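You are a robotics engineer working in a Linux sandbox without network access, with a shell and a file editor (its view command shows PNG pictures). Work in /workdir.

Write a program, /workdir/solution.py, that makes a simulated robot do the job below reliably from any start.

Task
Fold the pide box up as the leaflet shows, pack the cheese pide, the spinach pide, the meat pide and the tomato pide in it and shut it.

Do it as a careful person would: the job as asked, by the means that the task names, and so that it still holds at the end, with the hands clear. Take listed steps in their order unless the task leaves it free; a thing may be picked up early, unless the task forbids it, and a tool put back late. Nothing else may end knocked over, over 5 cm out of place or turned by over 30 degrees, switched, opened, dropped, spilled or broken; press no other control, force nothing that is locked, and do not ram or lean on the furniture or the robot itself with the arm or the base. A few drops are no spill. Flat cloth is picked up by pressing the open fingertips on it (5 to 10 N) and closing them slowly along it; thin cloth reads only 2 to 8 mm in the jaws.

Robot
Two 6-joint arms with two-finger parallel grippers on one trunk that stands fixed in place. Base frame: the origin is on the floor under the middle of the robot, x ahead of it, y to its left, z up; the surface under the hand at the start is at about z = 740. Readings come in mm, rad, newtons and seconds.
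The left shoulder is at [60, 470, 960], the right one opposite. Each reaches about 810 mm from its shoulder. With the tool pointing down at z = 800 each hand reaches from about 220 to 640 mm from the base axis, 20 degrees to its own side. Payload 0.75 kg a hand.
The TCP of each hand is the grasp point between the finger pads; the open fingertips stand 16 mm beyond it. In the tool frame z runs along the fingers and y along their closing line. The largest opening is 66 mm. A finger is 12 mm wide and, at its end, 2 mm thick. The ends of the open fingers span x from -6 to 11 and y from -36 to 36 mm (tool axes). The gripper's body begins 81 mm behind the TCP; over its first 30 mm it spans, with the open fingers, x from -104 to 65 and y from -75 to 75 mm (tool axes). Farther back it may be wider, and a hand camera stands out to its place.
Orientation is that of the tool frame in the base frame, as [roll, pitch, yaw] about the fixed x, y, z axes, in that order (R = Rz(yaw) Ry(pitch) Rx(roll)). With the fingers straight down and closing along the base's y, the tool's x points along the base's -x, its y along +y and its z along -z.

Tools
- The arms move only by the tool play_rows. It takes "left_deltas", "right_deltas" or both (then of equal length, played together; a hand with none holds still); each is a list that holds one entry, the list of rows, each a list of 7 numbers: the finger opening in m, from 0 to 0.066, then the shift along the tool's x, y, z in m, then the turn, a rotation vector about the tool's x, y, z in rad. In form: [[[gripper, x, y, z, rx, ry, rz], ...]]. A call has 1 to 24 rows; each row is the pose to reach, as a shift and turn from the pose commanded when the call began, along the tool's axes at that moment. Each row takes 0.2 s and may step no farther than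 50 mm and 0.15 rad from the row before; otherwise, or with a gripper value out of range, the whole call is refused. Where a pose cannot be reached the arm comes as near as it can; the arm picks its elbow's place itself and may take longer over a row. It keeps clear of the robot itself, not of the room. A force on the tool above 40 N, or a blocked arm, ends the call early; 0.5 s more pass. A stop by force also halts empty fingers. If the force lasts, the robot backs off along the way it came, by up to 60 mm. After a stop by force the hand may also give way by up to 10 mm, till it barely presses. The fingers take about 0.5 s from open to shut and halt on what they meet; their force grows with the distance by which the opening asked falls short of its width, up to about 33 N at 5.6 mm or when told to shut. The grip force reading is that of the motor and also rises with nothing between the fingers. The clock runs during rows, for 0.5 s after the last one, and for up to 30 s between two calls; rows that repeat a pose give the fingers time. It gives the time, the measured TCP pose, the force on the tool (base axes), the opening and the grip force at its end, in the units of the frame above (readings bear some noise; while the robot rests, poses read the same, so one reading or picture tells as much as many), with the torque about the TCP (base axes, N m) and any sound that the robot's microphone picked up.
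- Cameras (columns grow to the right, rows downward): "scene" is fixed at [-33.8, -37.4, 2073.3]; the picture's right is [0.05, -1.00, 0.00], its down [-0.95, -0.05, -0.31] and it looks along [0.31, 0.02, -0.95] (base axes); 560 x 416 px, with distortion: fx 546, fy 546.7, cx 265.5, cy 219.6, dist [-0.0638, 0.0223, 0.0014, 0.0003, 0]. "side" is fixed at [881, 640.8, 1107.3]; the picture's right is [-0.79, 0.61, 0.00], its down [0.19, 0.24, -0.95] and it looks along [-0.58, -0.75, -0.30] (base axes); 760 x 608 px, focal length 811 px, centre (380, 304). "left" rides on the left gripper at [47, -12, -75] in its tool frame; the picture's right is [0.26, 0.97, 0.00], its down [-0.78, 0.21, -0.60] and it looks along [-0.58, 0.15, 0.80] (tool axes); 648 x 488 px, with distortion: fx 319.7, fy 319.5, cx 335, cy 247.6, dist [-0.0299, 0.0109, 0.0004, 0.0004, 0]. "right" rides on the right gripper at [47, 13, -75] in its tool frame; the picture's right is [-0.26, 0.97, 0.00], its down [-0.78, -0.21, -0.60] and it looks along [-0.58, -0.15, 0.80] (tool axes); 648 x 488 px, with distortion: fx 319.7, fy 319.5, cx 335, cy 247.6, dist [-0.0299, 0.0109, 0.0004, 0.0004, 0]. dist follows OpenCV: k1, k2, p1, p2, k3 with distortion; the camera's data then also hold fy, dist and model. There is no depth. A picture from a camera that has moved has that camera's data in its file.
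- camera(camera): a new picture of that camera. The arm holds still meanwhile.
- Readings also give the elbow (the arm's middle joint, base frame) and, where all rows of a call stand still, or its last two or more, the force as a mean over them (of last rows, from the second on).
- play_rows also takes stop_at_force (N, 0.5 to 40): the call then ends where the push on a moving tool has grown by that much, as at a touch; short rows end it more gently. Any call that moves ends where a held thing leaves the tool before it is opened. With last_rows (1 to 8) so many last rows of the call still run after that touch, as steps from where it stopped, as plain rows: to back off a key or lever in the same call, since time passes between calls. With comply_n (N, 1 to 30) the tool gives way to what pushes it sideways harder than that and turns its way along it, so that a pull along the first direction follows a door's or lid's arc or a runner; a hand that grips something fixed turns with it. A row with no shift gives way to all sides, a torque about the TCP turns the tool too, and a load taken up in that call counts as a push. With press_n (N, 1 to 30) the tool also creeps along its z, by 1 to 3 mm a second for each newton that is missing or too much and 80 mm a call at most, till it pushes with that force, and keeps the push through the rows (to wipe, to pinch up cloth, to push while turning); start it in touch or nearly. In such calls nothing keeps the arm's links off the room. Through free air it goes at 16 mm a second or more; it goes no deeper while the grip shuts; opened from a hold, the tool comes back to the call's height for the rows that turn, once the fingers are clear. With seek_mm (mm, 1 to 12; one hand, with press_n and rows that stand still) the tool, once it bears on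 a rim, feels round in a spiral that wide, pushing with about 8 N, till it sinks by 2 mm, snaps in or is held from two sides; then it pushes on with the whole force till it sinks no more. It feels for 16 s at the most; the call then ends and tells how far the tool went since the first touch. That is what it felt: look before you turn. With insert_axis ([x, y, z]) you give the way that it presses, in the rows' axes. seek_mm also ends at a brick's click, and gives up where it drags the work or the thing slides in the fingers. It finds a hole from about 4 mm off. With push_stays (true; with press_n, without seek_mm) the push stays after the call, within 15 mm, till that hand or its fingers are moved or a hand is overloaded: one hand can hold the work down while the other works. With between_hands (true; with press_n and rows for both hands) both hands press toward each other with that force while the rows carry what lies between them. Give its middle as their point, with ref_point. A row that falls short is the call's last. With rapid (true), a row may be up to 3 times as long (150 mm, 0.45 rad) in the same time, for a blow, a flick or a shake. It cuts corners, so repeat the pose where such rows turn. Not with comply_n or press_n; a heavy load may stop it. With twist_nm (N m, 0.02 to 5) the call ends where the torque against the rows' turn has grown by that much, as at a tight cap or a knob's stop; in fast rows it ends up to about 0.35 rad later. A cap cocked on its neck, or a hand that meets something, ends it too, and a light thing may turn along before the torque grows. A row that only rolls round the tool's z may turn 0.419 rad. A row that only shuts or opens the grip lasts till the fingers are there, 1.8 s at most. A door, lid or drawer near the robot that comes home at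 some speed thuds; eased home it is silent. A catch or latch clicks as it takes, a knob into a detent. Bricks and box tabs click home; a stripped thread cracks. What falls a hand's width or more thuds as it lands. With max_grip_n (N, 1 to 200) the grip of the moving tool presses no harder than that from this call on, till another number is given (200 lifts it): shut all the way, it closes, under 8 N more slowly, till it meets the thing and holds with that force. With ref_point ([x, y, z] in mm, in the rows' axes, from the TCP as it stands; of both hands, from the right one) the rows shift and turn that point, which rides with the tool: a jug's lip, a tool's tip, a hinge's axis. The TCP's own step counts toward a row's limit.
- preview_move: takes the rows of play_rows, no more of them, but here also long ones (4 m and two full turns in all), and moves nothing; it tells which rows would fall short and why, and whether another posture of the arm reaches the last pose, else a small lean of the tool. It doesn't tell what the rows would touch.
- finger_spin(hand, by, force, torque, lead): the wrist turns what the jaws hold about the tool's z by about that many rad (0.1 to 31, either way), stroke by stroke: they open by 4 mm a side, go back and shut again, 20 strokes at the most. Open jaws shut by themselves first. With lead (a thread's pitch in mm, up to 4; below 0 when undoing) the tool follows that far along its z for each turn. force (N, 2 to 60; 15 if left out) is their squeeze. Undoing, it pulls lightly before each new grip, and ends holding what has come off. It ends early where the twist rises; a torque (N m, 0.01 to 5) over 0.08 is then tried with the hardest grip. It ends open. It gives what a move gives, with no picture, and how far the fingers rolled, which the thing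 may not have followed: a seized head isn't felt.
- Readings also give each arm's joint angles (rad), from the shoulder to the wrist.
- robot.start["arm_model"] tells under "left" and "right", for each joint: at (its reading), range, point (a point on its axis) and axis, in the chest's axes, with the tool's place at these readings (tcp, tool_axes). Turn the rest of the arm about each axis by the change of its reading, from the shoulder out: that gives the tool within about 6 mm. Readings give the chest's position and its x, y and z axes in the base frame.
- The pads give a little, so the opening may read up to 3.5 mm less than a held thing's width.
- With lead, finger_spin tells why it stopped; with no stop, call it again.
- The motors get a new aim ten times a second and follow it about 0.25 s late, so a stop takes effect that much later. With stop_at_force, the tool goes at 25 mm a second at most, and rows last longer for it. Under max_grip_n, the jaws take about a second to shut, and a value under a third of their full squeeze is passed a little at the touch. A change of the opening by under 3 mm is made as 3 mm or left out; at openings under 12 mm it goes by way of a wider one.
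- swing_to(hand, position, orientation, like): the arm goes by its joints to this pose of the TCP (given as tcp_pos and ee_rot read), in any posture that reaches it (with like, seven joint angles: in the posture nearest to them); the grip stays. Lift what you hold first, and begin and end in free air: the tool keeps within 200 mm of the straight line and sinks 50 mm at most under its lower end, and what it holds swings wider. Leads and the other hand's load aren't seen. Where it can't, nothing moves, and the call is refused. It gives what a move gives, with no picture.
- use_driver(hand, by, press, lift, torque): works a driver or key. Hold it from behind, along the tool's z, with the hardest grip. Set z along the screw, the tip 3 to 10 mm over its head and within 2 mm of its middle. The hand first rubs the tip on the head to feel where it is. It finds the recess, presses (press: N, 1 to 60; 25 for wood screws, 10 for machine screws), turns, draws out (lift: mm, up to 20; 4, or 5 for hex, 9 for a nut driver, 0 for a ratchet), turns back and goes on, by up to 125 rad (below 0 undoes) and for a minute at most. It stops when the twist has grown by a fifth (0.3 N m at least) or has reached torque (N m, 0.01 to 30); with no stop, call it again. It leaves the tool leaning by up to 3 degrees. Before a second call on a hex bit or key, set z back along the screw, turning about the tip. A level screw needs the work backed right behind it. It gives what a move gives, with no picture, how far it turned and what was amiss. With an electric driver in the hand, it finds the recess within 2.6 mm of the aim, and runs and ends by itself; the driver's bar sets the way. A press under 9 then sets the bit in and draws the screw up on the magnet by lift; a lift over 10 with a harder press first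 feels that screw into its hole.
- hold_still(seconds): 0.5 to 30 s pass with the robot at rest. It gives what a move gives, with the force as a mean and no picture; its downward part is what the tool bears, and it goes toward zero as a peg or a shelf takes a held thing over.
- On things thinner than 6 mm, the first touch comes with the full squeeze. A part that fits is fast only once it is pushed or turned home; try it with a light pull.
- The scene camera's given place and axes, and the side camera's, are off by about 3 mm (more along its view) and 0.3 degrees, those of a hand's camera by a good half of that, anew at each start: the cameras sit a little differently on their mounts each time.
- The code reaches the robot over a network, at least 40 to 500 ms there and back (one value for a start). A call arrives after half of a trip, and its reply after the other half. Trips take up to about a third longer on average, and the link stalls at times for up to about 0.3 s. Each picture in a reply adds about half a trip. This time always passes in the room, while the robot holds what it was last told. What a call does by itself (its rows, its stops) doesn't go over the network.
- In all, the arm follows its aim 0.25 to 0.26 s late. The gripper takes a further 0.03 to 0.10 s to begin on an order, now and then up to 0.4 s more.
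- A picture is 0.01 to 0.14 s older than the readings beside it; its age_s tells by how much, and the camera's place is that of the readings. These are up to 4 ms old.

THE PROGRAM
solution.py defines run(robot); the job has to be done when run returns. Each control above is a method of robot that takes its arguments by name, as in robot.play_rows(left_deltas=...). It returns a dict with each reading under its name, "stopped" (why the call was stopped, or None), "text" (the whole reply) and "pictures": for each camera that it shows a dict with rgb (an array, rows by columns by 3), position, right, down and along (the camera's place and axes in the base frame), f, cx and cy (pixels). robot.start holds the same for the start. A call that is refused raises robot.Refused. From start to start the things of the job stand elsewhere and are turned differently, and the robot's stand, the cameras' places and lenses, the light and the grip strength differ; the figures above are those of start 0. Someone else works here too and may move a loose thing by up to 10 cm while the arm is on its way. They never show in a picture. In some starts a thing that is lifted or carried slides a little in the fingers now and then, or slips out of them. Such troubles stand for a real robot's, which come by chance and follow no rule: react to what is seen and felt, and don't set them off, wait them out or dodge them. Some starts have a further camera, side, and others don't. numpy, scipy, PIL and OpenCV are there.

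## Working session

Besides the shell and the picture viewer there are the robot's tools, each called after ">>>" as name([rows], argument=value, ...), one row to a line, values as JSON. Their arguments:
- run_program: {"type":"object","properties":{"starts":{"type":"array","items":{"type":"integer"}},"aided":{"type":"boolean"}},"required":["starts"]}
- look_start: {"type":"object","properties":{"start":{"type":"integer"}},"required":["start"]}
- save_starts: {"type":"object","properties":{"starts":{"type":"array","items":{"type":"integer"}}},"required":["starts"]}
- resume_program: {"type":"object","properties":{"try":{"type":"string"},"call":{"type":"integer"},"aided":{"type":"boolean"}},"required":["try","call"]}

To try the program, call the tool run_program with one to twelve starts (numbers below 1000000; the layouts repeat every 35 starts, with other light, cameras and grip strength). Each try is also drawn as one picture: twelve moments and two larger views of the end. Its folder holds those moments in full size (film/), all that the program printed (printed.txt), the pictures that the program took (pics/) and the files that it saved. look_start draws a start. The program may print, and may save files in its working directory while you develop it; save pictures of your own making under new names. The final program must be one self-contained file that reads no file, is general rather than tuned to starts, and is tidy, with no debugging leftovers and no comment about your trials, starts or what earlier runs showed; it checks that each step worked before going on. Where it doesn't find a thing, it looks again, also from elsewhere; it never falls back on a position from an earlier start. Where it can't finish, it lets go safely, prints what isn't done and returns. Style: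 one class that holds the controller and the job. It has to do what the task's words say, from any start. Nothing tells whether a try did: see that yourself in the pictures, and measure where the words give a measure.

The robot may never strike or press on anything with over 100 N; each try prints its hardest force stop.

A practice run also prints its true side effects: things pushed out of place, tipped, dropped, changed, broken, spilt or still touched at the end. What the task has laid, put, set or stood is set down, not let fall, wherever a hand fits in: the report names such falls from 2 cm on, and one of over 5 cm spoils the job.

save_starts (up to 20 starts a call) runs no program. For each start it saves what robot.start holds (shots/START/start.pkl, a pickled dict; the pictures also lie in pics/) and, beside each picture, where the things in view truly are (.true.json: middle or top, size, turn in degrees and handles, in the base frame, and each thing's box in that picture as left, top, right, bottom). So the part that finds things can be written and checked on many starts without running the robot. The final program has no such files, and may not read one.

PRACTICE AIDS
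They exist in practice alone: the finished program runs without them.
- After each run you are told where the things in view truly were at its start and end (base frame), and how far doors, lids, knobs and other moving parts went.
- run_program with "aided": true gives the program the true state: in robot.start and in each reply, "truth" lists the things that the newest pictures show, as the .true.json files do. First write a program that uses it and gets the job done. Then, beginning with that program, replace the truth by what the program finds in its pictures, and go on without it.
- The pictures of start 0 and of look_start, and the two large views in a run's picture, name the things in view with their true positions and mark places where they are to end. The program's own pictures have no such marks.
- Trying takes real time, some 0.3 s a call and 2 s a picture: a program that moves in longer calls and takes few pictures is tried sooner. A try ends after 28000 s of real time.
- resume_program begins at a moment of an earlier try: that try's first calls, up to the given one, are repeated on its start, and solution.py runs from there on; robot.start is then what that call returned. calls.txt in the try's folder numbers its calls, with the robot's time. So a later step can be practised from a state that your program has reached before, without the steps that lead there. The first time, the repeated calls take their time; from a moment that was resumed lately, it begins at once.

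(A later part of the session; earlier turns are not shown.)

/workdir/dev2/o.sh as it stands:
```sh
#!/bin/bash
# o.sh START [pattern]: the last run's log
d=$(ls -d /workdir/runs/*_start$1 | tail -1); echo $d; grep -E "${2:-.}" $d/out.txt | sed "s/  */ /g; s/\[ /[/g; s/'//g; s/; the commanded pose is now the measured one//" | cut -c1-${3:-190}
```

>>> run_program(starts=[24,29,10,2,34,17], aided=true)

```text
start 24: the program crashed; ended at 697 s after 360 calls; force stops 0; side effects: none; picture: runs/059_start24/film.png
truly, at the start (base frame, mm): pide box middle [287.0, 70.0, 741.0], turned 30.0 degrees; cheese pide middle [532.0, 99.0, 763.0], turned -92.0 degrees; pide box inside top [286.0, 71.0, 743.0], turned 30.0 degrees; spinach pide middle [518.0, -54.0, 762.0], turned -97.0 degrees; meat pide middle [504.0, -207.0, 762.0], turned -93.0 degrees; tomato pide middle [489.0, -361.0, 763.0], turned -98.0 degrees; pide box right side middle [405.0, 137.0, 741.0], turned to 0.0 degrees (shut 90.0, open 0.0); pide box front wall middle [342.0, -27.0, 741.0], turned to -0.0 degrees (shut 90.0, open 0.0); pide box right front ear middle [461.0, 39.0, 741.0], turned to -0.0 degrees (shut 90.0, open 0.0); pide box back wall middle [232.0, 166.0, 741.0], turned to -0.0 degrees (shut 90.0, open 0.0); pide box wall top middle [356.0, -50.0, 741.0], turned to -0.0 degrees (shut 90.0, open 0.0); pide box right back ear middle [350.0, 232.0, 741.0], turned to 0.0 degrees (shut 90.0, open 0.0); pide box inner wall middle [369.0, -74.0, 741.0], turned to -0.0 degrees (shut 90.0, open 0.0); pide box left side middle [169.0, 2.0, 741.0], turned to 0.0 degrees (shut 90.0, open 0.0); pide box left front ear middle [225.0, -95.0, 741.0], turned to -0.0 degrees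 (shut 90.0, open 0.0); pide box lid middle [180.0, 257.0, 741.0], turned to -0.0 degrees (shut 90.0, open 0.0)
truly, at the end (base frame, mm): pide box middle [356.0, 38.0, 741.0], turned 2.0 degrees; cheese pide middle [426.0, -1.0, 755.0], turned -93.0 degrees; pide box inside top [356.0, 39.0, 743.0], turned 2.0 degrees; spinach pide middle [274.0, 8.0, 754.0], turned -89.0 degrees; meat pide middle [510.0, -210.0, 762.0], turned -95.0 degrees; tomato pide middle [495.0, -363.0, 763.0], turned -100.0 degrees; pide box inner wall middle [360.0, -94.0, 780.0], turned to 37.8 degrees (shut 90.0, open 0.0); pide box right front ear middle [452.0, -47.0, 774.0], turned to 81.4 degrees (shut 90.0, open 0.0); pide box front wall middle [360.0, -73.0, 746.0], turned to 11.7 degrees (shut 90.0, open 0.0); pide box wall top middle [360.0, -97.0, 754.0], turned to 53.1 degrees (shut 90.0, open 0.0); pide box left front ear middle [274.0, -55.0, 768.0], turned to 76.6 degrees (shut 90.0, open 0.0); pide box right side middle [476.0, 42.0, 764.0], turned to 68.4 degrees (shut 90.0, open 0.0); pide box left side middle [242.0, 34.0, 766.0], turned to 85.0 degrees (shut 90.0, open 0.0); pide board middle [522.0, -133.0, 746.0], turned -97.0 degrees; pide box back wall middle [352.0, 148.0, 741.0], turned to 0.0 degrees (shut 90.0, open 0.0); pide box right back ear middle [476.0, 152.0, 762.0], turned to -9.1 degrees (shut 90.0, open 0.0)
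truly, parts that move: pide box right side turns from 90 (shut) to 0 (open) degrees: 0 at the start, 0 to 143.9 on the way, 68.4 at the end; pide box front wall turns from 90 (shut) to 0 (open) degrees: -0 at the start, -0.1 to 91.2 on the way, 11.7 at the end; pide box right front ear turns from 90 (shut) to 0 (open) degrees: -0 at the start, -21.5 to 154.7 on the way, 81.4 at the end; pide box back wall turns from 90 (shut) to 0 (open) degrees: -0 at the start, -1 to 1.8 on the way, 0 at the end; pide box wall top turns from 90 (shut) to 0 (open) degrees: -0 at the start, -1.7 to 98 on the way, 53.1 at the end; pide box right back ear turns from 90 (shut) to 0 (open) degrees: 0 at the start, -21.8 to 0.1 on the way, -9.1 at the end; pide box inner wall turns from 90 (shut) to 0 (open) degrees: -0 at the start, -0 to 75.4 on the way, 37.8 at the end; pide box left side turns from 90 (shut) to 0 (open) degrees: 0 at the start, -0.1 to 143.4 on the way, 85 at the end
Traceback (most recent call last):
  File "solution.py", line 5, in run
    try: a.work()
         ~~~~~~^^
  File "/workdir/dev2/job.py", line 27, in work
    self.pack(kind, drop, slot)
    ~~~~~~~~~^^^^^^^^^^^^^^^^^^
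  File "/workdir/dev2/job.py", line 608, in pack
    if abs(self.in_tray(place)[0] - slot) > 8:
           ~~~~~~~~~~~~^^^^^^^
  File "/workdir/dev2/job.py", line 521, in in_tray
    return vec(*((vec(*place[:2], TABLE) - origin) @ axes)[:2], (place[2] - self.state[BOX][2] + 90) % 180 - 90)
                       ~~~~~^^^^
TypeError: 'NoneType' object is not subscriptable

start 29: the program crashed; ended at 628 s after 349 calls; force stops 1, the hardest at 43 N; side effects: none; picture: runs/059_start29/film.png
truly, at the start (base frame, mm): pide box middle [402.0, -2.0, 741.0], turned 18.0 degrees; cheese pide middle [594.0, 255.0, 763.0], turned -82.0 degrees; pide box inside top [401.0, 0.0, 743.0], turned 18.0 degrees; spinach pide middle [608.0, 102.0, 762.0], turned -87.0 degrees; meat pide middle [621.0, -52.0, 762.0], turned -83.0 degrees; tomato pide middle [635.0, -205.0, 763.0], turned -88.0 degrees; pide box inner wall middle [452.0, -159.0, 741.0], turned to -0.0 degrees (shut 90.0, open 0.0); pide box wall top middle [444.0, -134.0, 741.0], turned to -0.0 degrees (shut 90.0, open 0.0); pide box front wall middle [435.0, -108.0, 741.0], turned to -0.0 degrees (shut 90.0, open 0.0); pide box left front ear middle [307.0, -150.0, 741.0], turned to -0.0 degrees (shut 90.0, open 0.0); pide box right front ear middle [565.0, -68.0, 741.0], turned to -0.0 degrees (shut 90.0, open 0.0); pide box left side middle [273.0, -43.0, 741.0], turned to 0.0 degrees (shut 90.0, open 0.0); pide box lid middle [336.0, 204.0, 741.0], turned to 0.0 degrees (shut 90.0, open 0.0); pide box back wall middle [368.0, 104.0, 741.0], turned to -0.0 degrees (shut 90.0, open 0.0); pide box left lid wing middle [216.0, 169.0, 741.0], turned to 0.0 degrees (shut 90.0, open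 0.0); pide box left back ear middle [239.0, 62.0, 741.0], turned to 0.0 degrees (shut 90.0, open 0.0)
truly, at the end (base frame, mm): pide box middle [348.0, -83.0, 741.0], turned 4.0 degrees; cheese pide middle [402.0, -12.0, 754.0], turned -89.0 degrees; pide box inside top [348.0, -81.0, 743.0], turned 4.0 degrees; spinach pide middle [254.0, -15.0, 753.0], turned -92.0 degrees; meat pide middle [626.0, -49.0, 762.0], turned -98.0 degrees; tomato pide middle [635.0, -205.0, 763.0], turned -88.0 degrees; pide box left back ear middle [205.0, 18.0, 742.0], turned to 0.2 degrees (shut 90.0, open 0.0); pide box left side middle [213.0, -92.0, 742.0], turned to 0.2 degrees (shut 90.0, open 0.0); pide box back wall middle [340.0, 27.0, 741.0], turned to 0.0 degrees (shut 90.0, open 0.0); pide box left lid wing middle [207.0, 127.0, 742.0], turned to 0.3 degrees (shut 90.0, open 0.0); pide box left front ear middle [220.0, -205.0, 742.0], turned to 0.1 degrees (shut 90.0, open 0.0); pide box lid middle [333.0, 133.0, 741.0], turned to -0.0 degrees (shut 90.0, open 0.0); pide box front wall middle [356.0, -194.0, 742.0], turned to 0.0 degrees (shut 90.0, open 0.0); pide box wall top middle [357.0, -221.0, 742.0], turned to -0.4 degrees (shut 90.0, open 0.0); pide box right back ear middle [475.0, 36.0, 742.0], turned to 0.2 degrees (shut 90.0, open 0.0); pide box right side middle [483.0, -74.0, 742.0], turned to 0.1 degrees (shut 90.0, open 0.0)
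truly, parts that move: pide box inner wall turns from 90 (shut) to 0 (open) degrees: -0 at the start, -0 to 0.5 on the way, 0.4 at the end; pide box wall top turns from 90 (shut) to 0 (open) degrees: -0 at the start, -0.4 to 0.3 on the way, -0.4 at the end; pide box front wall turns from 90 (shut) to 0 (open) degrees: -0 at the start, -0.1 to 0.2 on the way, 0 at the end; pide box left front ear turns from 90 (shut) to 0 (open) degrees: -0 at the start, -0 to 0.2 on the way, 0.1 at the end; pide box right front ear turns from 90 (shut) to 0 (open) degrees: -0 at the start, -0 to 0.2 on the way, 0.1 at the end; pide box left side turns from 90 (shut) to 0 (open) degrees: 0 at the start, 0 to 0.2 on the way, 0.2 at the end; pide box lid turns from 90 (shut) to 0 (open) degrees: 0 at the start, -0.2 to 0.1 on the way, -0 at the end; pide box back wall turns from 90 (shut) to 0 (open) degrees: -0 at the start, -0.1 to 0.2 on the way, 0 at the end
Traceback (most recent call last):
  File "solution.py", line 5, in run
    try: a.work()
         ~~~~~~^^
  File "/workdir/dev2/job.py", line 27, in work
    self.pack(kind, drop, slot)
    ~~~~~~~~~^^^^^^^^^^^^^^^^^^
  File "/workdir/dev2/job.py", line 608, in pack
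    if abs(self.in_tray(place)[0] - slot) > 8:
           ~~~~~~~~~~~~^^^^^^^
  File "/workdir/dev2/job.py", line 521, in in_tray
    return vec(*((vec(*place[:2], TABLE) - origin) @ axes)[:2], (place[2] - self.state[BOX][2] + 90) % 180 - 90)
                       ~~~~~^^^^
TypeError: 'NoneType' object is not subscriptable

start 10: the program ran to its end; ended at 655 s after 411 calls; force stops 0; side effects: none; picture: runs/059_start10/film.png
truly, at the start (base frame, mm): pide box middle [263.0, -67.0, 741.0], turned -14.0 degrees; cheese pide middle [528.0, 271.0, 763.0], turned -90.0 degrees; pide box inside top [263.0, -65.0, 743.0], turned -14.0 degrees; spinach pide middle [521.0, 117.0, 762.0], turned -95.0 degrees; meat pide middle [514.0, -37.0, 762.0], turned -91.0 degrees; tomato pide middle [507.0, -191.0, 763.0], turned -96.0 degrees; pide box right side middle [394.0, -101.0, 741.0], turned to 0.0 degrees (shut 90.0, open 0.0); pide box right front ear middle [366.0, -210.0, 741.0], turned to -0.0 degrees (shut 90.0, open 0.0); pide box lid flap middle [342.0, 240.0, 741.0], turned to 0.0 degrees (shut 90.0, open 0.0); pide box front wall middle [235.0, -174.0, 741.0], turned to -0.0 degrees (shut 90.0, open 0.0); pide box lid middle [317.0, 142.0, 741.0], turned to 0.0 degrees (shut 90.0, open 0.0); pide box wall top middle [228.0, -201.0, 741.0], turned to -0.0 degrees (shut 90.0, open 0.0); pide box right lid wing middle [439.0, 114.0, 741.0], turned to 0.0 degrees (shut 90.0, open 0.0); pide box inner wall middle [222.0, -227.0, 741.0], turned to -0.0 degrees (shut 90.0, open 0.0); pide box right back ear middle [422.0, 6.0, 741.0], turned to 0.0 degrees (shut 90.0, open 0.0); pide box back wall middle [291.0, 40.0, 741.0], turned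 to -0.0 degrees (shut 90.0, open 0.0)
truly, at the end (base frame, mm): pide box middle [347.0, -21.0, 741.0], turned 0.0 degrees; cheese pide middle [422.0, -25.0, 754.0], turned -89.0 degrees; pide box inside top [347.0, -20.0, 743.0], turned 0.0 degrees; spinach pide middle [272.0, -21.0, 753.0], turned -91.0 degrees; meat pide middle [379.0, -12.0, 753.0], turned -93.0 degrees; tomato pide middle [325.0, -15.0, 754.0], turned -90.0 degrees; pide box lid flap middle [349.0, 295.0, 754.0], turned to 17.5 degrees (shut 90.0, open 0.0); mosaic lamp shade middle [370.0, 700.0, 799.0], turned -90.0 degrees; pide box wall top middle [347.0, -105.0, 790.0], turned to 76.9 degrees (shut 90.0, open 0.0); pide box left lid wing middle [223.0, 198.0, 746.0], turned to 0.7 degrees (shut 90.0, open 0.0); pide box lid middle [348.0, 195.0, 746.0], turned to -1.8 degrees (shut 90.0, open 0.0); pide box front wall middle [347.0, -108.0, 766.0], turned to 89.6 degrees (shut 90.0, open 0.0); pide box inner wall middle [347.0, -101.0, 768.0], turned to 102.1 degrees (shut 90.0, open 0.0); pide box right front ear middle [430.0, -105.0, 766.0], turned to 89.6 degrees (shut 90.0, open 0.0); pide box right lid wing middle [474.0, 197.0, 746.0], turned to 0.0 degrees (shut 90.0, open 0.0); pide box left side middle [235.0, -21.0, 766.0], turned to 88.8 degrees (shut 90.0, open 0.0)
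truly, parts that move: pide box right side turns from 90 (shut) to 0 (open) degrees: 0 at the start, 0 to 144 on the way, 88.9 at the end; pide box right front ear turns from 90 (shut) to 0 (open) degrees: -0 at the start, -21.7 to 154.5 on the way, 89.6 at the end; pide box lid flap turns from 90 (shut) to 0 (open) degrees: 0 at the start, 0 to 43.5 on the way, 17.5 at the end; pide box front wall turns from 90 (shut) to 0 (open) degrees: -0 at the start, -0.2 to 91.2 on the way, 89.6 at the end; pide box lid turns from 90 (shut) to 0 (open) degrees: 0 at the start, -1.8 to 0.1 on the way, -1.8 at the end; pide box wall top turns from 90 (shut) to 0 (open) degrees: -0 at the start, -1.1 to 79.6 on the way, 76.9 at the end; pide box right lid wing turns from 90 (shut) to 0 (open) degrees: 0 at the start, 0 to 0.2 on the way, 0 at the end; pide box inner wall turns from 90 (shut) to 0 (open) degrees: -0 at the start, -0 to 123.7 on the way, 102.1 at the end

start 2: the program crashed; ended at 505 s after 294 calls; force stops 5, the hardest at 58 N; side effects: none; picture: runs/059_start2/film.png
truly, at the start (base frame, mm): pide box middle [367.0, -123.0, 741.0], turned 7.0 degrees; cheese pide middle [640.0, 230.0, 763.0], turned -88.0 degrees; pide box inside top [367.0, -121.0, 743.0], turned 7.0 degrees; spinach pide middle [637.0, 76.0, 762.0], turned -93.0 degrees; meat pide middle [634.0, -78.0, 762.0], turned -89.0 degrees; tomato pide middle [632.0, -232.0, 763.0], turned -94.0 degrees; pide box lid middle [341.0, 92.0, 741.0], turned to 0.0 degrees (shut 90.0, open 0.0); pide box lid flap middle [329.0, 192.0, 741.0], turned to 0.0 degrees (shut 90.0, open 0.0); pide box left lid wing middle [216.0, 80.0, 741.0], turned to 0.0 degrees (shut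 90.0, open 0.0); pide box right lid wing middle [465.0, 110.0, 741.0], turned to 0.0 degrees (shut 90.0, open 0.0); pide box back wall middle [354.0, -13.0, 741.0], turned to -0.0 degrees (shut 90.0, open 0.0); pide box left back ear middle [219.0, -30.0, 741.0], turned to 0.0 degrees (shut 90.0, open 0.0); pide box right back ear middle [488.0, 3.0, 741.0], turned to 0.0 degrees (shut 90.0, open 0.0); pide box left side middle [233.0, -139.0, 741.0], turned to 0.0 degrees (shut 90.0, open 0.0); pide box front wall middle [381.0, -233.0, 741.0], turned to -0.0 degrees (shut 90.0, open 0.0); pide box left front ear middle [246.0, -251.0, 741.0], turned to -0.0 degrees (shut 90.0, open 0.0)
truly, at the end (base frame, mm): pide box middle [341.0, -10.0, 741.0], turned -2.0 degrees; cheese pide middle [641.0, 232.0, 763.0], turned -90.0 degrees; pide box inside top [341.0, -9.0, 743.0], turned -2.0 degrees; spinach pide middle [637.0, 76.0, 762.0], turned -93.0 degrees; meat pide middle [634.0, -78.0, 762.0], turned -89.0 degrees; tomato pide middle [632.0, -232.0, 763.0], turned -94.0 degrees; pide box right back ear middle [428.0, 75.0, 766.0], turned to 81.4 degrees (shut 90.0, open 0.0); pide box back wall middle [344.0, 100.0, 741.0], turned to 0.0 degrees (shut 90.0, open 0.0); pide box right side middle [452.0, -13.0, 766.0], turned to 89.4 degrees (shut 90.0, open 0.0); pide box left back ear middle [258.0, 78.0, 766.0], turned to 84.4 degrees (shut 90.0, open 0.0); pide box wall top middle [338.0, -94.0, 790.0], turned to 79.3 degrees (shut 90.0, open 0.0); pide box inner wall middle [339.0, -90.0, 767.0], turned to 99.7 degrees (shut 90.0, open 0.0); pide box front wall middle [338.0, -97.0, 766.0], turned to 89.5 degrees (shut 90.0, open 0.0); pide box left side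 middle [229.0, -7.0, 766.0], turned to 89.3 degrees (shut 90.0, open 0.0); pide box right front ear middle [421.0, -96.0, 766.0], turned to 89.6 degrees (shut 90.0, open 0.0); pide box left front ear middle [256.0, -91.0, 766.0], turned to 89.6 degrees (shut 90.0, open 0.0)
truly, parts that move: pide box lid turns from 90 (shut) to 0 (open) degrees: 0 at the start, -0.4 to 0.1 on the way, -0 at the end; pide box lid flap turns from 90 (shut) to 0 (open) degrees: 0 at the start, 0 to 0.3 on the way, -0 at the end; pide box left lid wing turns from 90 (shut) to 0 (open) degrees: 0 at the start, 0 to 0.7 on the way, 0.7 at the end; pide box right lid wing turns from 90 (shut) to 0 (open) degrees: 0 at the start, 0 to 0.4 on the way, 0.4 at the end; pide box back wall turns from 90 (shut) to 0 (open) degrees: -0 at the start, -0.1 to 2 on the way, 0 at the end; pide box left back ear turns from 90 (shut) to 0 (open) degrees: 0 at the start, -21 to 157.5 on the way, 84.4 at the end; pide box right back ear turns from 90 (shut) to 0 (open) degrees: 0 at the start, -22 to 150.7 on the way, 81.4 at the end; pide box left side turns from 90 (shut) to 0 (open) degrees: 0 at the start, -0.1 to 143.6 on the way, 89.3 at the end
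Traceback (most recent call last):
  File "solution.py", line 5, in run
    try: a.work()
         ~~~~~~^^
  File "/workdir/dev2/job.py", line 27, in work
    self.pack(kind, drop, slot)
    ~~~~~~~~~^^^^^^^^^^^^^^^^^^
  File "/workdir/dev2/job.py", line 608, in pack
    if abs(self.in_tray(place)[0] - slot) > 8:
           ~~~~~~~~~~~~^^^^^^^
  File "/workdir/dev2/job.py", line 521, in in_tray
    return vec(*((vec(*place[:2], TABLE) - origin) @ axes)[:2], (place[2] - self.state[BOX][2] + 90) % 180 - 90)
                       ~~~~~^^^^
TypeError: 'NoneType' object is not subscriptable

start 34: the program ran to its end; ended at 687 s after 417 calls; force stops 0; side effects: none; picture: runs/059_start34/film.png
truly, at the start (base frame, mm): pide box middle [346.0, 113.0, 741.0], turned -13.0 degrees; cheese pide middle [581.0, 267.0, 763.0], turned -90.0 degrees; pide box inside top [346.0, 115.0, 743.0], turned -13.0 degrees; spinach pide middle [573.0, 113.0, 762.0], turned -95.0 degrees; meat pide middle [565.0, -40.0, 762.0], turned -91.0 degrees; tomato pide middle [557.0, -194.0, 763.0], turned -96.0 degrees; pide box inner wall middle [307.0, -48.0, 741.0], turned to -0.0 degrees (shut 90.0, open 0.0); pide box wall top middle [314.0, -22.0, 741.0], turned to -0.0 degrees (shut 90.0, open 0.0); pide box front wall middle [320.0, 5.0, 741.0], turned to -0.0 degrees (shut 90.0, open 0.0); pide box right front ear middle [451.0, -28.0, 741.0], turned to -0.0 degrees (shut 90.0, open 0.0); pide box back wall middle [372.0, 221.0, 741.0], turned to -0.0 degrees (shut 90.0, open 0.0); pide box left front ear middle [188.0, 35.0, 741.0], turned to -0.0 degrees (shut 90.0, open 0.0); pide box lid middle [396.0, 323.0, 741.0], turned to 0.0 degrees (shut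 90.0, open 0.0); pide box left back ear middle [240.0, 252.0, 741.0], turned to 0.0 degrees (shut 90.0, open 0.0); pide box right side middle [478.0, 81.0, 741.0], turned to 0.0 degrees (shut 90.0, open 0.0); pide box right back ear middle [503.0, 189.0, 741.0], turned to 0.0 degrees (shut 90.0, open 0.0)
truly, at the end (base frame, mm): pide box middle [347.0, -16.0, 741.0], turned 0.0 degrees; cheese pide middle [420.0, -14.0, 754.0], turned -88.0 degrees; pide box inside top [347.0, -14.0, 743.0], turned 0.0 degrees; spinach pide middle [269.0, -14.0, 753.0], turned -91.0 degrees; meat pide middle [378.0, -7.0, 753.0], turned -93.0 degrees; tomato pide middle [323.0, -9.0, 754.0], turned -89.0 degrees; pide box lid flap middle [345.0, 302.0, 742.0], turned to 0.1 degrees (shut 90.0, open 0.0); pide box wall top middle [347.0, -99.0, 790.0], turned to 87.5 degrees (shut 90.0, open 0.0); pide box left front ear middle [264.0, -100.0, 766.0], turned to 89.6 degrees (shut 90.0, open 0.0); pide box left lid wing middle [220.0, 203.0, 742.0], turned to 0.3 degrees (shut 90.0, open 0.0); pide box front wall middle [347.0, -103.0, 766.0], turned to 89.4 degrees (shut 90.0, open 0.0); pide box lid middle [346.0, 201.0, 741.0], turned to -0.0 degrees (shut 90.0, open 0.0); pide box inner wall middle [347.0, -95.0, 766.0], turned to 91.6 degrees (shut 90.0, open 0.0); pide box right front ear middle [430.0, -99.0, 766.0], turned to 89.6 degrees (shut 90.0, open 0.0); mosaic lamp shade middle [420.0, 750.0, 799.0], turned -90.0 degrees; pide box right lid wing middle [471.0, 204.0, 742.0], turned to 0.6 degrees (shut 90.0, open 0.0)
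truly, parts that move: pide box inner wall turns from 90 (shut) to 0 (open) degrees: -0 at the start, -0 to 124.1 on the way, 91.6 at the end; pide box wall top turns from 90 (shut) to 0 (open) degrees: -0 at the start, -0.2 to 87.6 on the way, 87.5 at the end; pide box front wall turns from 90 (shut) to 0 (open) degrees: -0 at the start, -0.2 to 90.6 on the way, 89.4 at the end; pide box right front ear turns from 90 (shut) to 0 (open) degrees: -0 at the start, -21.7 to 155.3 on the way, 89.6 at the end; pide box back wall turns from 90 (shut) to 0 (open) degrees: -0 at the start, -0.5 to 1 on the way, 0 at the end; pide box left front ear turns from 90 (shut) to 0 (open) degrees: -0 at the start, -20.5 to 157.7 on the way, 89.6 at the end; pide box lid turns from 90 (shut) to 0 (open) degrees: 0 at the start, -0.5 to 0.1 on the way, -0 at the end; pide box left back ear turns from 90 (shut) to 0 (open) degrees: 0 at the start, -12.3 to 156.2 on the way, 83.5 at the end

start 17: the program crashed; ended at 595 s after 315 calls; force stops 0; side effects: none; picture: runs/059_start17/film.png
truly, at the start (base frame, mm): pide box middle [343.0, -158.0, 741.0], turned -12.0 degrees; cheese pide middle [576.0, 172.0, 763.0], turned -88.0 degrees; pide box inside top [343.0, -156.0, 743.0], turned -12.0 degrees; spinach pide middle [574.0, 18.0, 762.0], turned -93.0 degrees; meat pide middle [573.0, -136.0, 762.0], turned -89.0 degrees; tomato pide middle [572.0, -290.0, 763.0], turned -94.0 degrees; mosaic lamp shade middle [420.0, 650.0, 799.0], turned -90.0 degrees; brass shade ring middle [350.0, 770.0, 747.0], turned -90.0 degrees; pide box front wall middle [320.0, -266.0, 741.0], turned to -0.0 degrees (shut 90.0, open 0.0); pide box wall top middle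 [314.0, -293.0, 741.0], turned to -0.0 degrees (shut 90.0, open 0.0); pide box right side middle [475.0, -186.0, 741.0], turned to 0.0 degrees (shut 90.0, open 0.0); pide box inner wall middle [308.0, -319.0, 741.0], turned to -0.0 degrees (shut 90.0, open 0.0); pide box right front ear middle [452.0, -296.0, 741.0], turned to -0.0 degrees (shut 90.0, open 0.0); pide box back wall middle [366.0, -50.0, 741.0], turned to -0.0 degrees (shut 90.0, open 0.0); pide box left side middle [210.0, -130.0, 741.0], turned to 0.0 degrees (shut 90.0, open 0.0); pide box left front ear middle [187.0, -240.0, 741.0], turned to -0.0 degrees (shut 90.0, open 0.0)
truly, at the end (base frame, mm): pide box middle [345.0, -25.0, 741.0], turned 0.0 degrees; cheese pide middle [420.0, -28.0, 754.0], turned -91.0 degrees; pide box inside top [345.0, -23.0, 743.0], turned 0.0 degrees; spinach pide middle [535.0, 44.0, 758.0], turned -89.0 degrees; meat pide middle [573.0, -136.0, 762.0], turned -89.0 degrees; tomato pide middle [572.0, -290.0, 763.0], turned -94.0 degrees; pide box left back ear middle [260.0, 60.0, 766.0], turned to 85.2 degrees (shut 90.0, open 0.0); pide box left side middle [233.0, -26.0, 766.0], turned to 89.0 degrees (shut 90.0, open 0.0); pide box back wall middle [344.0, 80.0, 757.0], turned to 38.5 degrees (shut 90.0, open 0.0); pide box wall top middle [346.0, -109.0, 790.0], turned to 78.5 degrees (shut 90.0, open 0.0); pide box left lid wing middle [235.0, 154.0, 838.0], turned to 82.9 degrees (shut 90.0, open 0.0); pide box lid middle [344.0, 163.0, 822.0], turned to -0.5 degrees (shut 90.0, open 0.0); pide box inner wall middle [346.0, -105.0, 767.0], turned to 100.4 degrees (shut 90.0, open 0.0); pide box left front ear middle [263.0, -109.0, 766.0], turned to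 89.6 degrees (shut 90.0, open 0.0); pide box front wall middle [346.0, -112.0, 766.0], turned to 89.5 degrees (shut 90.0, open 0.0); pide box right back ear middle [430.0, 61.0, 766.0], turned to 84.9 degrees (shut 90.0, open 0.0)
truly, parts that move: pide box front wall turns from 90 (shut) to 0 (open) degrees: -0 at the start, -0.1 to 90.6 on the way, 89.5 at the end; pide box wall top turns from 90 (shut) to 0 (open) degrees: -0 at the start, -1.2 to 81.1 on the way, 78.5 at the end; pide box right side turns from 90 (shut) to 0 (open) degrees: 0 at the start, 0 to 143.5 on the way, 89.2 at the end; pide box inner wall turns from 90 (shut) to 0 (open) degrees: -0 at the start, -0 to 124.3 on the way, 100.4 at the end; pide box right front ear turns from 90 (shut) to 0 (open) degrees: -0 at the start, -22.2 to 154.9 on the way, 89.6 at the end; pide box back wall turns from 90 (shut) to 0 (open) degrees: -0 at the start, -0.5 to 89.4 on the way, 38.5 at the end; pide box left side turns from 90 (shut) to 0 (open) degrees: 0 at the start, 0 to 143.7 on the way, 89 at the end; pide box left front ear turns from 90 (shut) to 0 (open) degrees: -0 at the start, -22.1 to 156.6 on the way, 89.6 at the end
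Traceback (most recent call last):
  File "solution.py", line 5, in run
    try: a.work()
         ~~~~~~^^
  File "/workdir/dev2/job.py", line 27, in work
    self.pack(kind, drop, slot)
    ~~~~~~~~~^^^^^^^^^^^^^^^^^^
  File "/workdir/dev2/job.py", line 608, in pack
    if abs(self.in_tray(place)[0] - slot) > 8:
           ~~~~~~~~~~~~^^^^^^^
  File "/workdir/dev2/job.py", line 521, in in_tray
    return vec(*((vec(*place[:2], TABLE) - origin) @ axes)[:2], (place[2] - self.state[BOX][2] + 90) % 180 - 90)
                       ~~~~~^^^^
TypeError: 'NoneType' object is not subscriptable
```

```bash
cd /workdir/dev2; ./o.sh 29 . 210 | head -62
```

```text
/workdir/runs/059_start29
[0 0s] see scene ok 258/0 box [409.2 0.6 17.7] | true 
[12 18s] see left ok 213/0 tip [-60.9 205. 178.1] moved [8.1 -1.7 -0.9] box [405.8 1.3 17.7] err [3.8 3.3 0.1] | true 
[12 18s] see right ok 219/8 tip [-132. -14. 187.7] moved [5. 5.9 11.8] box [405.8 2.6 17.7] err [3.8 4.7 0.1] | true 
[12 18s] see left ok 157/0 tip [-8.4 218.5 112.5] moved [-0.7 0.1 -0.2] box [407.2 2.3 17.7] err [5.2 4.4 0. ] | true 
[12 18s] see right BAD 138/28 tip [-85.3 -58.5 123.3] moved [0.5 0.8 0.1] box [406.6 4.6 17.5] err [4.6 6.6 -0.1] | true 
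[12 18s] see left ok 71/6 tip [-79.1 213.3 92. ] moved [0.9 0.2 0.1] box [404.8 1.1 17.9] err [2.8 3.2 0.3] | true 
[12 18s] see right ok 98/0 tip [-148.8 -1.9 106.9] moved [0.4 -0.4 -0.3] box [404.3 1.6 17.9] err [2.3 3.7 0.2] | true 
[12 18s] see left ok 120/0 tip [-1.3 172.3 84. ] moved [-0.4 -0.2 0.1] box [404.7 0.6 17.9] err [2.7 2.6 0.2] | true 
[12 18s] see right ok 109/0 tip [-50.5 -29.2 97. ] moved [1.2 3.7 0.6] box [407.4 2.8 18.1] err [5.4 4.9 0.5] | true 
[12 18s] see left ok 218/0 tip [-60.8 204.9 177.8] moved [0. -0.2 0.2] box [407.3 2.9 18.1] err [5.3 5. 0.5] | true 
[12 18s] see right ok 225/8 tip [-132.1 -13.9 187.4] moved [-1.2 0. -1. ] box [408.2 3.7 18.2] err [6.2 5.8 0.5] | true 
[12 18s] see left ok 156/0 tip [-7.8 218.7 112.3] moved [-0.2 0.6 -0.3] box [409.2 3.6 18.1] err [7.2 5.6 0.4] | true 
[12 18s] see right BAD 142/29 tip [-85.6 -58.5 123. ] moved [0.4 -0.5 0.1] box [407.3 4.6 17.9] err [5.3 6.7 0.2] | true 
[12 18s] see left ok 72/6 tip [-79. 213.4 91.7] moved [0.7 0. -0. ] box [407.9 2.7 18.2] err [5.9 4.8 0.6] | true 
[12 18s] see right ok 102/0 tip [-148.9 -1.8 106.4] moved [0.6 -0.3 0.1] box [406.7 2.6 18.1] err [4.7 4.7 0.4] | true 
[12 18s] see left ok 120/0 tip [-1.2 172.3 83.7] moved [-0.4 -0.1 0.1] box [407.1 1.6 18.1] err [5. 3.7 0.5] | true 
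[12 18s] see right ok 110/0 tip [-50.7 -29.5 96.4] moved [1. 1.3 0.3] box [408.6 3.2 18.3] err [6.6 5.3 0.6] | true 
[12 18s] MARK calibrated 12
[14 28s] see left ok 63/0 tip [8.5 184.1 85. ] moved [-0.7 -0.8 0.4] box [408.6 3.3 18.3] err [6.9 5.5 0.7] | true 
[15 28s] see right ok 87/0 tip [29.7 -72.2 83.3] moved [1.6 5.3 0.6] box [406.2 2. 17.9] err [4.5 4.2 0.3] | true 
[17 32s] pressing left tip [18.8 215.6 2.2] err [-1. 0.7 -0.7] rot [-0.1 0.4 -0.1] F [-2. 6.3 16.9] gap 65.9
[17 32s] pressing right tip [18.6 -111.2 2.5] err [-1.2 -1.3 -0.5] rot [0.1 0.2 -0.1] F [-2.9 -3.8 14.9] gap 65.9
[18 36s] dragged left tip [19.1 215.7 2.7] err [0.2 0.2 0.5] rot [-0. 0. -0.2] F [0.8 5.2 8.9] gap 65.9
[18 36s] dragged right tip [16.9 -111.9 3.5] err [-1.6 -0.7 0.7] rot [-0.5 0.1 -0.3] F [3.9 1.9 3.4] gap 65.5
[19 36s] see scene ok 140/0 box [328.3 -83.4 7.8] err [5.2 3.6 0.5] | true 
[20 36s] see left ok 54/4 tip [11.1 178. 13.7] moved [-0.3 -1. 0.2] box [328.5 -83.3 7.7] err [5.4 3.7 0.4] | true 
[21 36s] see right ok 56/0 tip [-9.5 -87.5 14.4] moved [0.4 -0.5 0.2] box [328.1 -83.1 7.5] err [4.9 4. 0.3] | true 
[21 36s] pressing left tip [15.6 208.6 2.7] err [0.2 0.1 0.5] rot [-0. 0. -0.2] F [1.2 5.1 8.9] gap 65.9
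[21 36s] pressing right tip [-13.3 -118. 3.9] err [-1.6 -0.6 0.7] rot [-0.5 0.1 -0.3] F [4.1 1.6 3.4] gap 65.5
[22 39s] dragged left tip [14.6 208.4 2.1] err [-0.9 -0.2 -0.8] rot [0.1 0.3 -0.3] F [-1.1 5.2 8.2] gap 65.9
[22 39s] dragged right tip [-14.6 -119. 3.6] err [-1.4 -1.1 -0.5] rot [-0.3 -0.2 -0.1] F [5.8 2.1 4.5] gap 65.5
[23 39s] see scene ok 132/0 box [314.9 -90.6 5.2] err [4.6 3.7 0.2] | true 
[24 39s] see left ok 54/4 tip [12.5 177.1 13.5] moved [-0.4 -0.3 -0.1] box [315. -90.5 5.1] err [4.9 3.9 0.2] | true 
[25 39s] see right ok 59/0 tip [-22.9 -87.2 14.5] moved [0.2 -0.8 0.1] box [314.5 -90.3 5. ] err [4.4 4.2 0.1] | true 
[25 39s] pressing left tip [15.2 208.5 1.9] err [-0.9 -0.2 -0.8] rot [0.1 0.3 -0.3] F [-1. 5.3 8.2] gap 65.9
[25 39s] pressing right tip [-25.6 -118.2 3.7] err [-1.4 -1.1 -0.5] rot [-0.3 -0.2 -0.1] F [5.8 1.9 4.5] gap 65.5
[26 42s] dragged left tip [15.3 207.3 2. ] err [0. -0.4 -0.2] rot [0.1 0.1 -0.3] F [-6.5 -1. 11.4] gap 64.1
[26 42s] dragged right tip [-28.8 -118.7 3.7] err [-3.1 -0.6 -0.1] rot [-0.1 0.1 0. ] F [4.7 2.6 2. ] gap 65.9
[27 42s] see scene ok 131/0 box [312.2 -91. 4.2] err [4. 3.5 0.2] | true 
[28 42s] see left ok 52/5 tip [13.3 177.7 13.1] moved [-0.2 -0.2 0. ] box [312.3 -91. 4.2] err [4.3 3.7 0.2] | true 
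[29 42s] see right ok 58/0 tip [-33.4 -85.7 14.6] moved [0.3 -0.5 -0.1] box [312. -90.8 4.1] err [4. 3.8 0.2] | true 
[30 45s] MARK shoved far side 30
[33 50s] holds left tip [-51.3 30.5 1.4] err [0.8 2.4 -2.5] rot [0.3 -0.1 -0.5] F [0.5 -2.3 13.6] gap 0.0
[35 52s] see right ok 74/0 tip [129.6 -115.8 74.4] moved [-0.7 2.6 -0.8] box [312.3 -93.2 4.2] err [4.1 1.2 0.1] | true 
[37 53s] see right ok 51/0 tip [131.2 -119.1 27.8] moved [0.2 0. 0. ] box [312.1 -93.2 4.2] err [4. 1.2 0.1] | true 
[38 55s] settle right [-1.1 -1.1 -2.9]
[39 56s] settle right [2. 1.6 -0. ]
[41 58s] on table right tip [129.8 -150.2 0.7] err [-1.2 -0.5 0. ] rot [-0. 0.2 -0.1] F [-4. -2.8 18.4] gap 62.3
[42 60s] at edge right tip [129.6 -144.6 0.9] err [-1. -3.2 0.1] rot [-0.3 0.4 -0.4] F [-2.4 -6.5 2.7] gap 63.4
[43 61s] squeezed right tip [128.2 -87.6 2.9] err [-1.5 -2.8 -0.8] rot [0.2 0. -0.2] F [0.4 0. 17.9] gap 57.6
[44 64s] peak right tip [128.1 -86.8 3.4] err [-1.3 -2.2 -2.3] rot [0.4 0.7 -0.3] F [-1.3 -4.6 16.5] gap 54.7
[47 68s] see right ok 38/0 tip [130.7 -117.7 36.3] moved [0.9 -0.3 -0.9] box [310. -94.2 4.8] err [1.8 0.4 0.7] ffe2 | true 
[47 68s] MARK prised far side 47
[49 72s] before edge right tip [132.9 -157.5 1.8] err [-2.6 -1.9 -1.2] rot [0. 0.3 -0.5] F [-4.1 -0.9 2. ] gap 44.6
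[51 76s] pinched right tip [135.2 -119.1 51.4] err [-0.5 -0.6 -0.6] rot [0.2 0. 0.2] F [1.3 0. 0.4] gap 0.0
[52 81s] wall 85 right tip [50.5 -120.1 20.4] err [-6.9 1.8 -3.6] rot [0. 1.2 -0.2] F [-3.3 -2.1 -0.5] gap 0.0
[53 81s] peek right [308.2 -94.8 4.1] 
[55 97s] wall 140 right tip [109. -144.6 30.9] err [-1. 1.3 -1.4] rot [-0.4 0.2 -0.1] F [-0.8 -0.1 1.4] gap 0.0
[56 97s] peek right [308.3 -94.9 4.1] 
[58 105s] ear 150 right tip [85.2 -22.6 19.1] err [-2.2 -2.2 -1.7] rot [-0.1 0.2 0.2] F [-3.6 -3.1 0.5] gap 0.0
[59 105s] peek right [308.5 -95.2 4.1] 
```

```bash
cd /workdir/dev2; for s in 29 24 10 2 34 17; do echo == $s; ./o.sh $s "on table|at edge|s\] squeezed|s\] peak|pinched" 200 | grep -v "squeezed right tip .* 1[0-9]\.[0-9]\] err" | sed -E 's/ rot \[[^]]*\]//; s/ tip//; s/ (right|left)//' | tail -n +2 | awk '{k=$3; if(k=="on") printf "\n"; sub(/^\[[0-9]+ [0-9]+s\] /,""); printf "%s | ", $0}' | sed -E 's/ err \[[^]]*\]//g; s/on table/T/g; s/at edge/E/g; s/squeezed/S/g; s/peak/P/g; s/pinched [^|]*gap/pinch/g; s/gap /g/g' | cut -c1-260; echo; done
```

```text
== 29

T [129.8 -150.2 0.7] F [-4. -2.8 18.4] g62.3 | E [129.6 -144.6 0.9] F [-2.4 -6.5 2.7] g63.4 | S [128.2 -87.6 2.9] F [0.4 0. 17.9] g57.6 | P [128.1 -86.8 3.4] F [-1.3 -4.6 16.5] g54.7 | pinch 0.0 | 
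T [-130.9 -150.9 2.7] F [-1. -4.1 12.1] g62.3 | E [-130.6 -150.8 2.5] F [-0. -21.4 20. ] g65.5 | S [-129.8 -88.7 4.5] F [2.6 5.7 19.9] g58.7 | P [-129.8 -87. 5. ] F [3.5 5.5 17. ] g56.2 | pinch 0.0 | 
T [27.5 -193.8 1.2] F [-1.9 -2.7 13.2] g48.2 | E [27.9 -191.5 1.2] F [-8.8 -14.8 14.5] g50.4 | S [28.1 -143.6 2.9] F [3.1 1.5 21.7] g44.3 | P [25.3 -142.8 3.9] F [-1.3 -0.2 17.9] g41.0 | pinch 0.0 | 
T [-1.1 345. -0.5] F [-1. 0.7 4.8] g42.8 | E [-1. 336.1 -0.1] F [-1.8 5.7 5.7] g43.6 | S [-1.6 299.2 0.8] F [3.7 0.3 12.7] g36.7 | P [-2. 298.2 0.7] F [-1.6 3.6 9.4] g35.6 | pinch 10.8 | 

== 24

T [130.5 -148.8 0.7] F [-0.7 -0.7 6.5] g62.0 | E [131.1 -143. 0.8] F [-6.8 -11.2 7.6] g63.1 | S [130.4 -83. 2.8] F [2.3 0.8 15.8] g60.3 | P [131.4 -83.4 3.6] F [-3. -6.3 19.6] g57.1 | pinch 1.8 | 
T [-130.9 -149.3 2.6] F [-0.6 -4.1 7.8] g62.3 | E [-130.8 -142.3 2.8] F [-3.5 -14.1 8.2] g63.5 | S [-130.7 -81.9 4.8] F [1.1 -0.2 14.4] g59.8 | P [-130.2 -81.5 5.7] F [-1.8 -3.2 16.5] g56.9 | pinch 1.8 | 
T [27.9 -193.4 0.3] F [-0.2 0.2 6.3] g47.7 | E [27.6 -188.7 0.3] F [-4.1 -9.1 7.2] g48.7 | S [27.2 -141.1 2.8] F [5.4 3.8 16. ] g46.4 | P [23.1 -143.4 3.9] F [-4.7 -2. 17.6] g39.6 | pinch 1.8 | S [40.4 -66.1 25.5] F [-4.8 -4.1 8.2] g19.2 | S [40.8 -65.8 25.4] 
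T [-0.4 344.5 3.4] F [-8.9 5.3 22.3] g42.2 | E [0. 343.9 3.6] F [-13.1 21.7 23.6] g44.2 | S [-0.5 306.1 5.2] F [0.7 -1.8 13.3] g37.4 | P [-0.7 304.6 4.5] F [-4.1 4.1 12.2] g36.5 | pinch 9.9 | 

== 10

T [130.4 -149.2 0.3] F [-1. -2.8 7.1] g62.3 | E [129.9 -142.7 0.4] F [-7.5 -9.4 6.7] g63.0 | S [129.5 -82.4 2.7] F [4.6 2. 15.4] g60.1 | P [128.9 -83.1 3.6] F [-3.2 -3.7 19.8] g57.2 | pinch 1.8 | 
T [-132.4 -150.7 1.7] F [-5.5 -5.3 9.6] g62.3 | E [-132.2 -142.4 1.5] F [-4.5 -10.6 7.9] g63.4 | S [-131.7 -81.3 3.8] F [2.4 1.4 16.9] g60.8 | P [-131.7 -82.2 4.6] F [-4.6 -3.9 19.1] g56.9 | pinch 1.8 | 
T [28. -194. -0.4] F [-2. -2.8 9.4] g48.2 | E [27.6 -187. -0.2] F [-2.8 -8.6 3. ] g49.0 | S [27.7 -139.2 2.3] F [4.8 1.9 16.9] g47.5 | P [26.9 -140.7 3.4] F [-4.5 -4.4 20.6] g44.3 | pinch 1.8 | S [37.1 -73.5 22.7] F [-7.9 -9.7 9.9] g14.0 | S [37.7 -77.9 21.2] 
T [-1.6 344. -0.6] F [-0.3 2.2 7. ] g42.1 | E [-1. 336.7 -0.2] F [-5.6 10.2 8.6] g43.6 | S [-0.3 294.2 2.2] F [4.8 -0.6 21.7] g42.1 | P [0.3 295.7 2.5] F [-0.9 4.3 18.5] g38.9 | pinch 10.4 | 

== 2

T [131. -148.6 0.4] F [-3.6 -2.1 7.2] g62.0 | E [131. -142.6 0.7] F [-5.1 -9.5 6.4] g62.9 | S [131. -82.2 3.3] F [0.7 -0.7 15.8] g59.8 | P [132.7 -82.2 4.9] F [-2.6 -3.5 18.1] g57.2 | pinch 1.8 | 
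T [-130.7 -149.9 2.6] F [-3.4 -3.1 11.5] g61.8 | E [-130.3 -143.9 2.9] F [-5.3 -13.4 14.3] g63.1 | S [-129.5 -83.4 5.1] F [-0.2 1.6 21.5] g58.7 | P [-128.8 -81.6 6. ] F [-1.3 1.4 18.4] g57.0 | pinch 1.8 | 
T [25.3 -195.6 0.2] F [-7.1 -4.1 11.7] g48.1 | E [26.3 -187.3 0.4] F [-5.4 -8.7 8.5] g48.7 | S [26.3 -141. 3. ] F [1.6 1. 16.8] g46.2 | P [27.6 -141.1 5.2] F [-1. -1.8 17.3] g43.3 | pinch 1.9 | S [38. -79.6 21.8] F [-6.7 -8. 14.4] g9.1 | 
T [-0.5 344.1 1.6] F [-3.9 2.9 12.2] g42.2 | E [0.4 337.1 1.7] F [-4.6 10.7 11.3] g43.2 | S [0.3 299. 3.5] F [4.5 1. 15.2] g37.8 | P [-0.6 298.9 4.9] F [-1.2 4.5 15.7] g35.8 | pinch 9.6 | 

== 34

T [129.3 -149.4 -0. ] F [-3. -2.7 8. ] g62.3 | E [130.5 -142.2 0.4] F [-8.1 -10.2 6.8] g63.5 | S [129.7 -81.4 1.7] F [3.4 1.4 16.3] g60.8 | P [129.2 -82.8 3.9] F [-2.5 -0.3 21.6] g56.7 | pinch 2.0 | 
T [-129.9 -148.9 1.5] F [-0.5 -1.2 5.1] g61.9 | E [-129.9 -141.9 1.5] F [-3.5 -10.5 7. ] g63.5 | S [-130.1 -81.3 3.4] F [1.9 3.2 18. ] g60.8 | P [-130.6 -82.4 4.8] F [-4.6 -4.8 17.3] g56.5 | pinch 2.0 | 
T [27. -193.6 -0.8] F [-1.3 -1.3 8.4] g48.1 | E [27.4 -186.6 -0.7] F [-3.2 -9.2 4.4] g49.9 | S [27.1 -138.9 1.1] F [3.6 2. 18.7] g47.9 | P [26.1 -139.3 2.9] F [-4.1 -4. 19.8] g45.2 | pinch 2.2 | S [37.4 -69.6 20.8] F [-7.1 -7.3 11.2] g18.2 | 
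T [-0.8 343.6 0.5] F [-1.5 1.9 8.7] g41.9 | E [-0.6 336.3 0.5] F [-3.7 7.2 7. ] g43.0 | S [-0.5 294.8 2.7] F [2.7 -1.2 20.7] g41.8 | P [-0.1 294.1 4.1] F [-0.8 1.7 15.7] g35.6 | pinch 9.9 | 

== 17

T [130.6 -149.6 1. ] F [-6.3 -3.9 10.9] g62.3 | E [131.3 -142.6 1.1] F [-7.7 -9.6 6.4] g63.1 | S [131.2 -80.4 4.5] F [3.1 1.8 20. ] g61.9 | P [131.7 -82.2 5.4] F [-1.6 -1.7 14.6] g53.6 | pinch 1.9 | 
T [-129.7 -149.3 1.5] F [-0.5 -1. 3.7] g61.9 | E [-130.7 -141.7 1.7] F [-3.8 -10.1 5.3] g63.5 | S [-130. -80.7 4.3] F [2.8 2.4 18.4] g60.8 | P [-131. -81.8 6.1] F [-4.1 -3.7 18.1] g55.1 | pinch 1.9 | 
T [27.5 -193.2 -0.6] F [-2.5 -0.1 7.4] g47.9 | E [27.1 -186.4 -0.3] F [-5.8 -8.4 5. ] g49.0 | S [27.4 -138.3 2.7] F [2. -0.1 19.7] g47.9 | P [22.4 -139.5 3.7] F [-9.4 -4. 21.3] g40.3 | pinch 1.9 | 
T [2.7 343.8 0.4] F [-2.6 1.5 10.2] g42.2 | E [2.5 338.6 0.3] F [-5.3 11.9 9.5] g43.7 | S [3.6 296.5 2.7] F [0.3 -0.4 23.3] g40.3 | P [4.3 297.8 4.3] F [-3.2 3.7 20.5] g36.9 | pinch 9.5 | 
```

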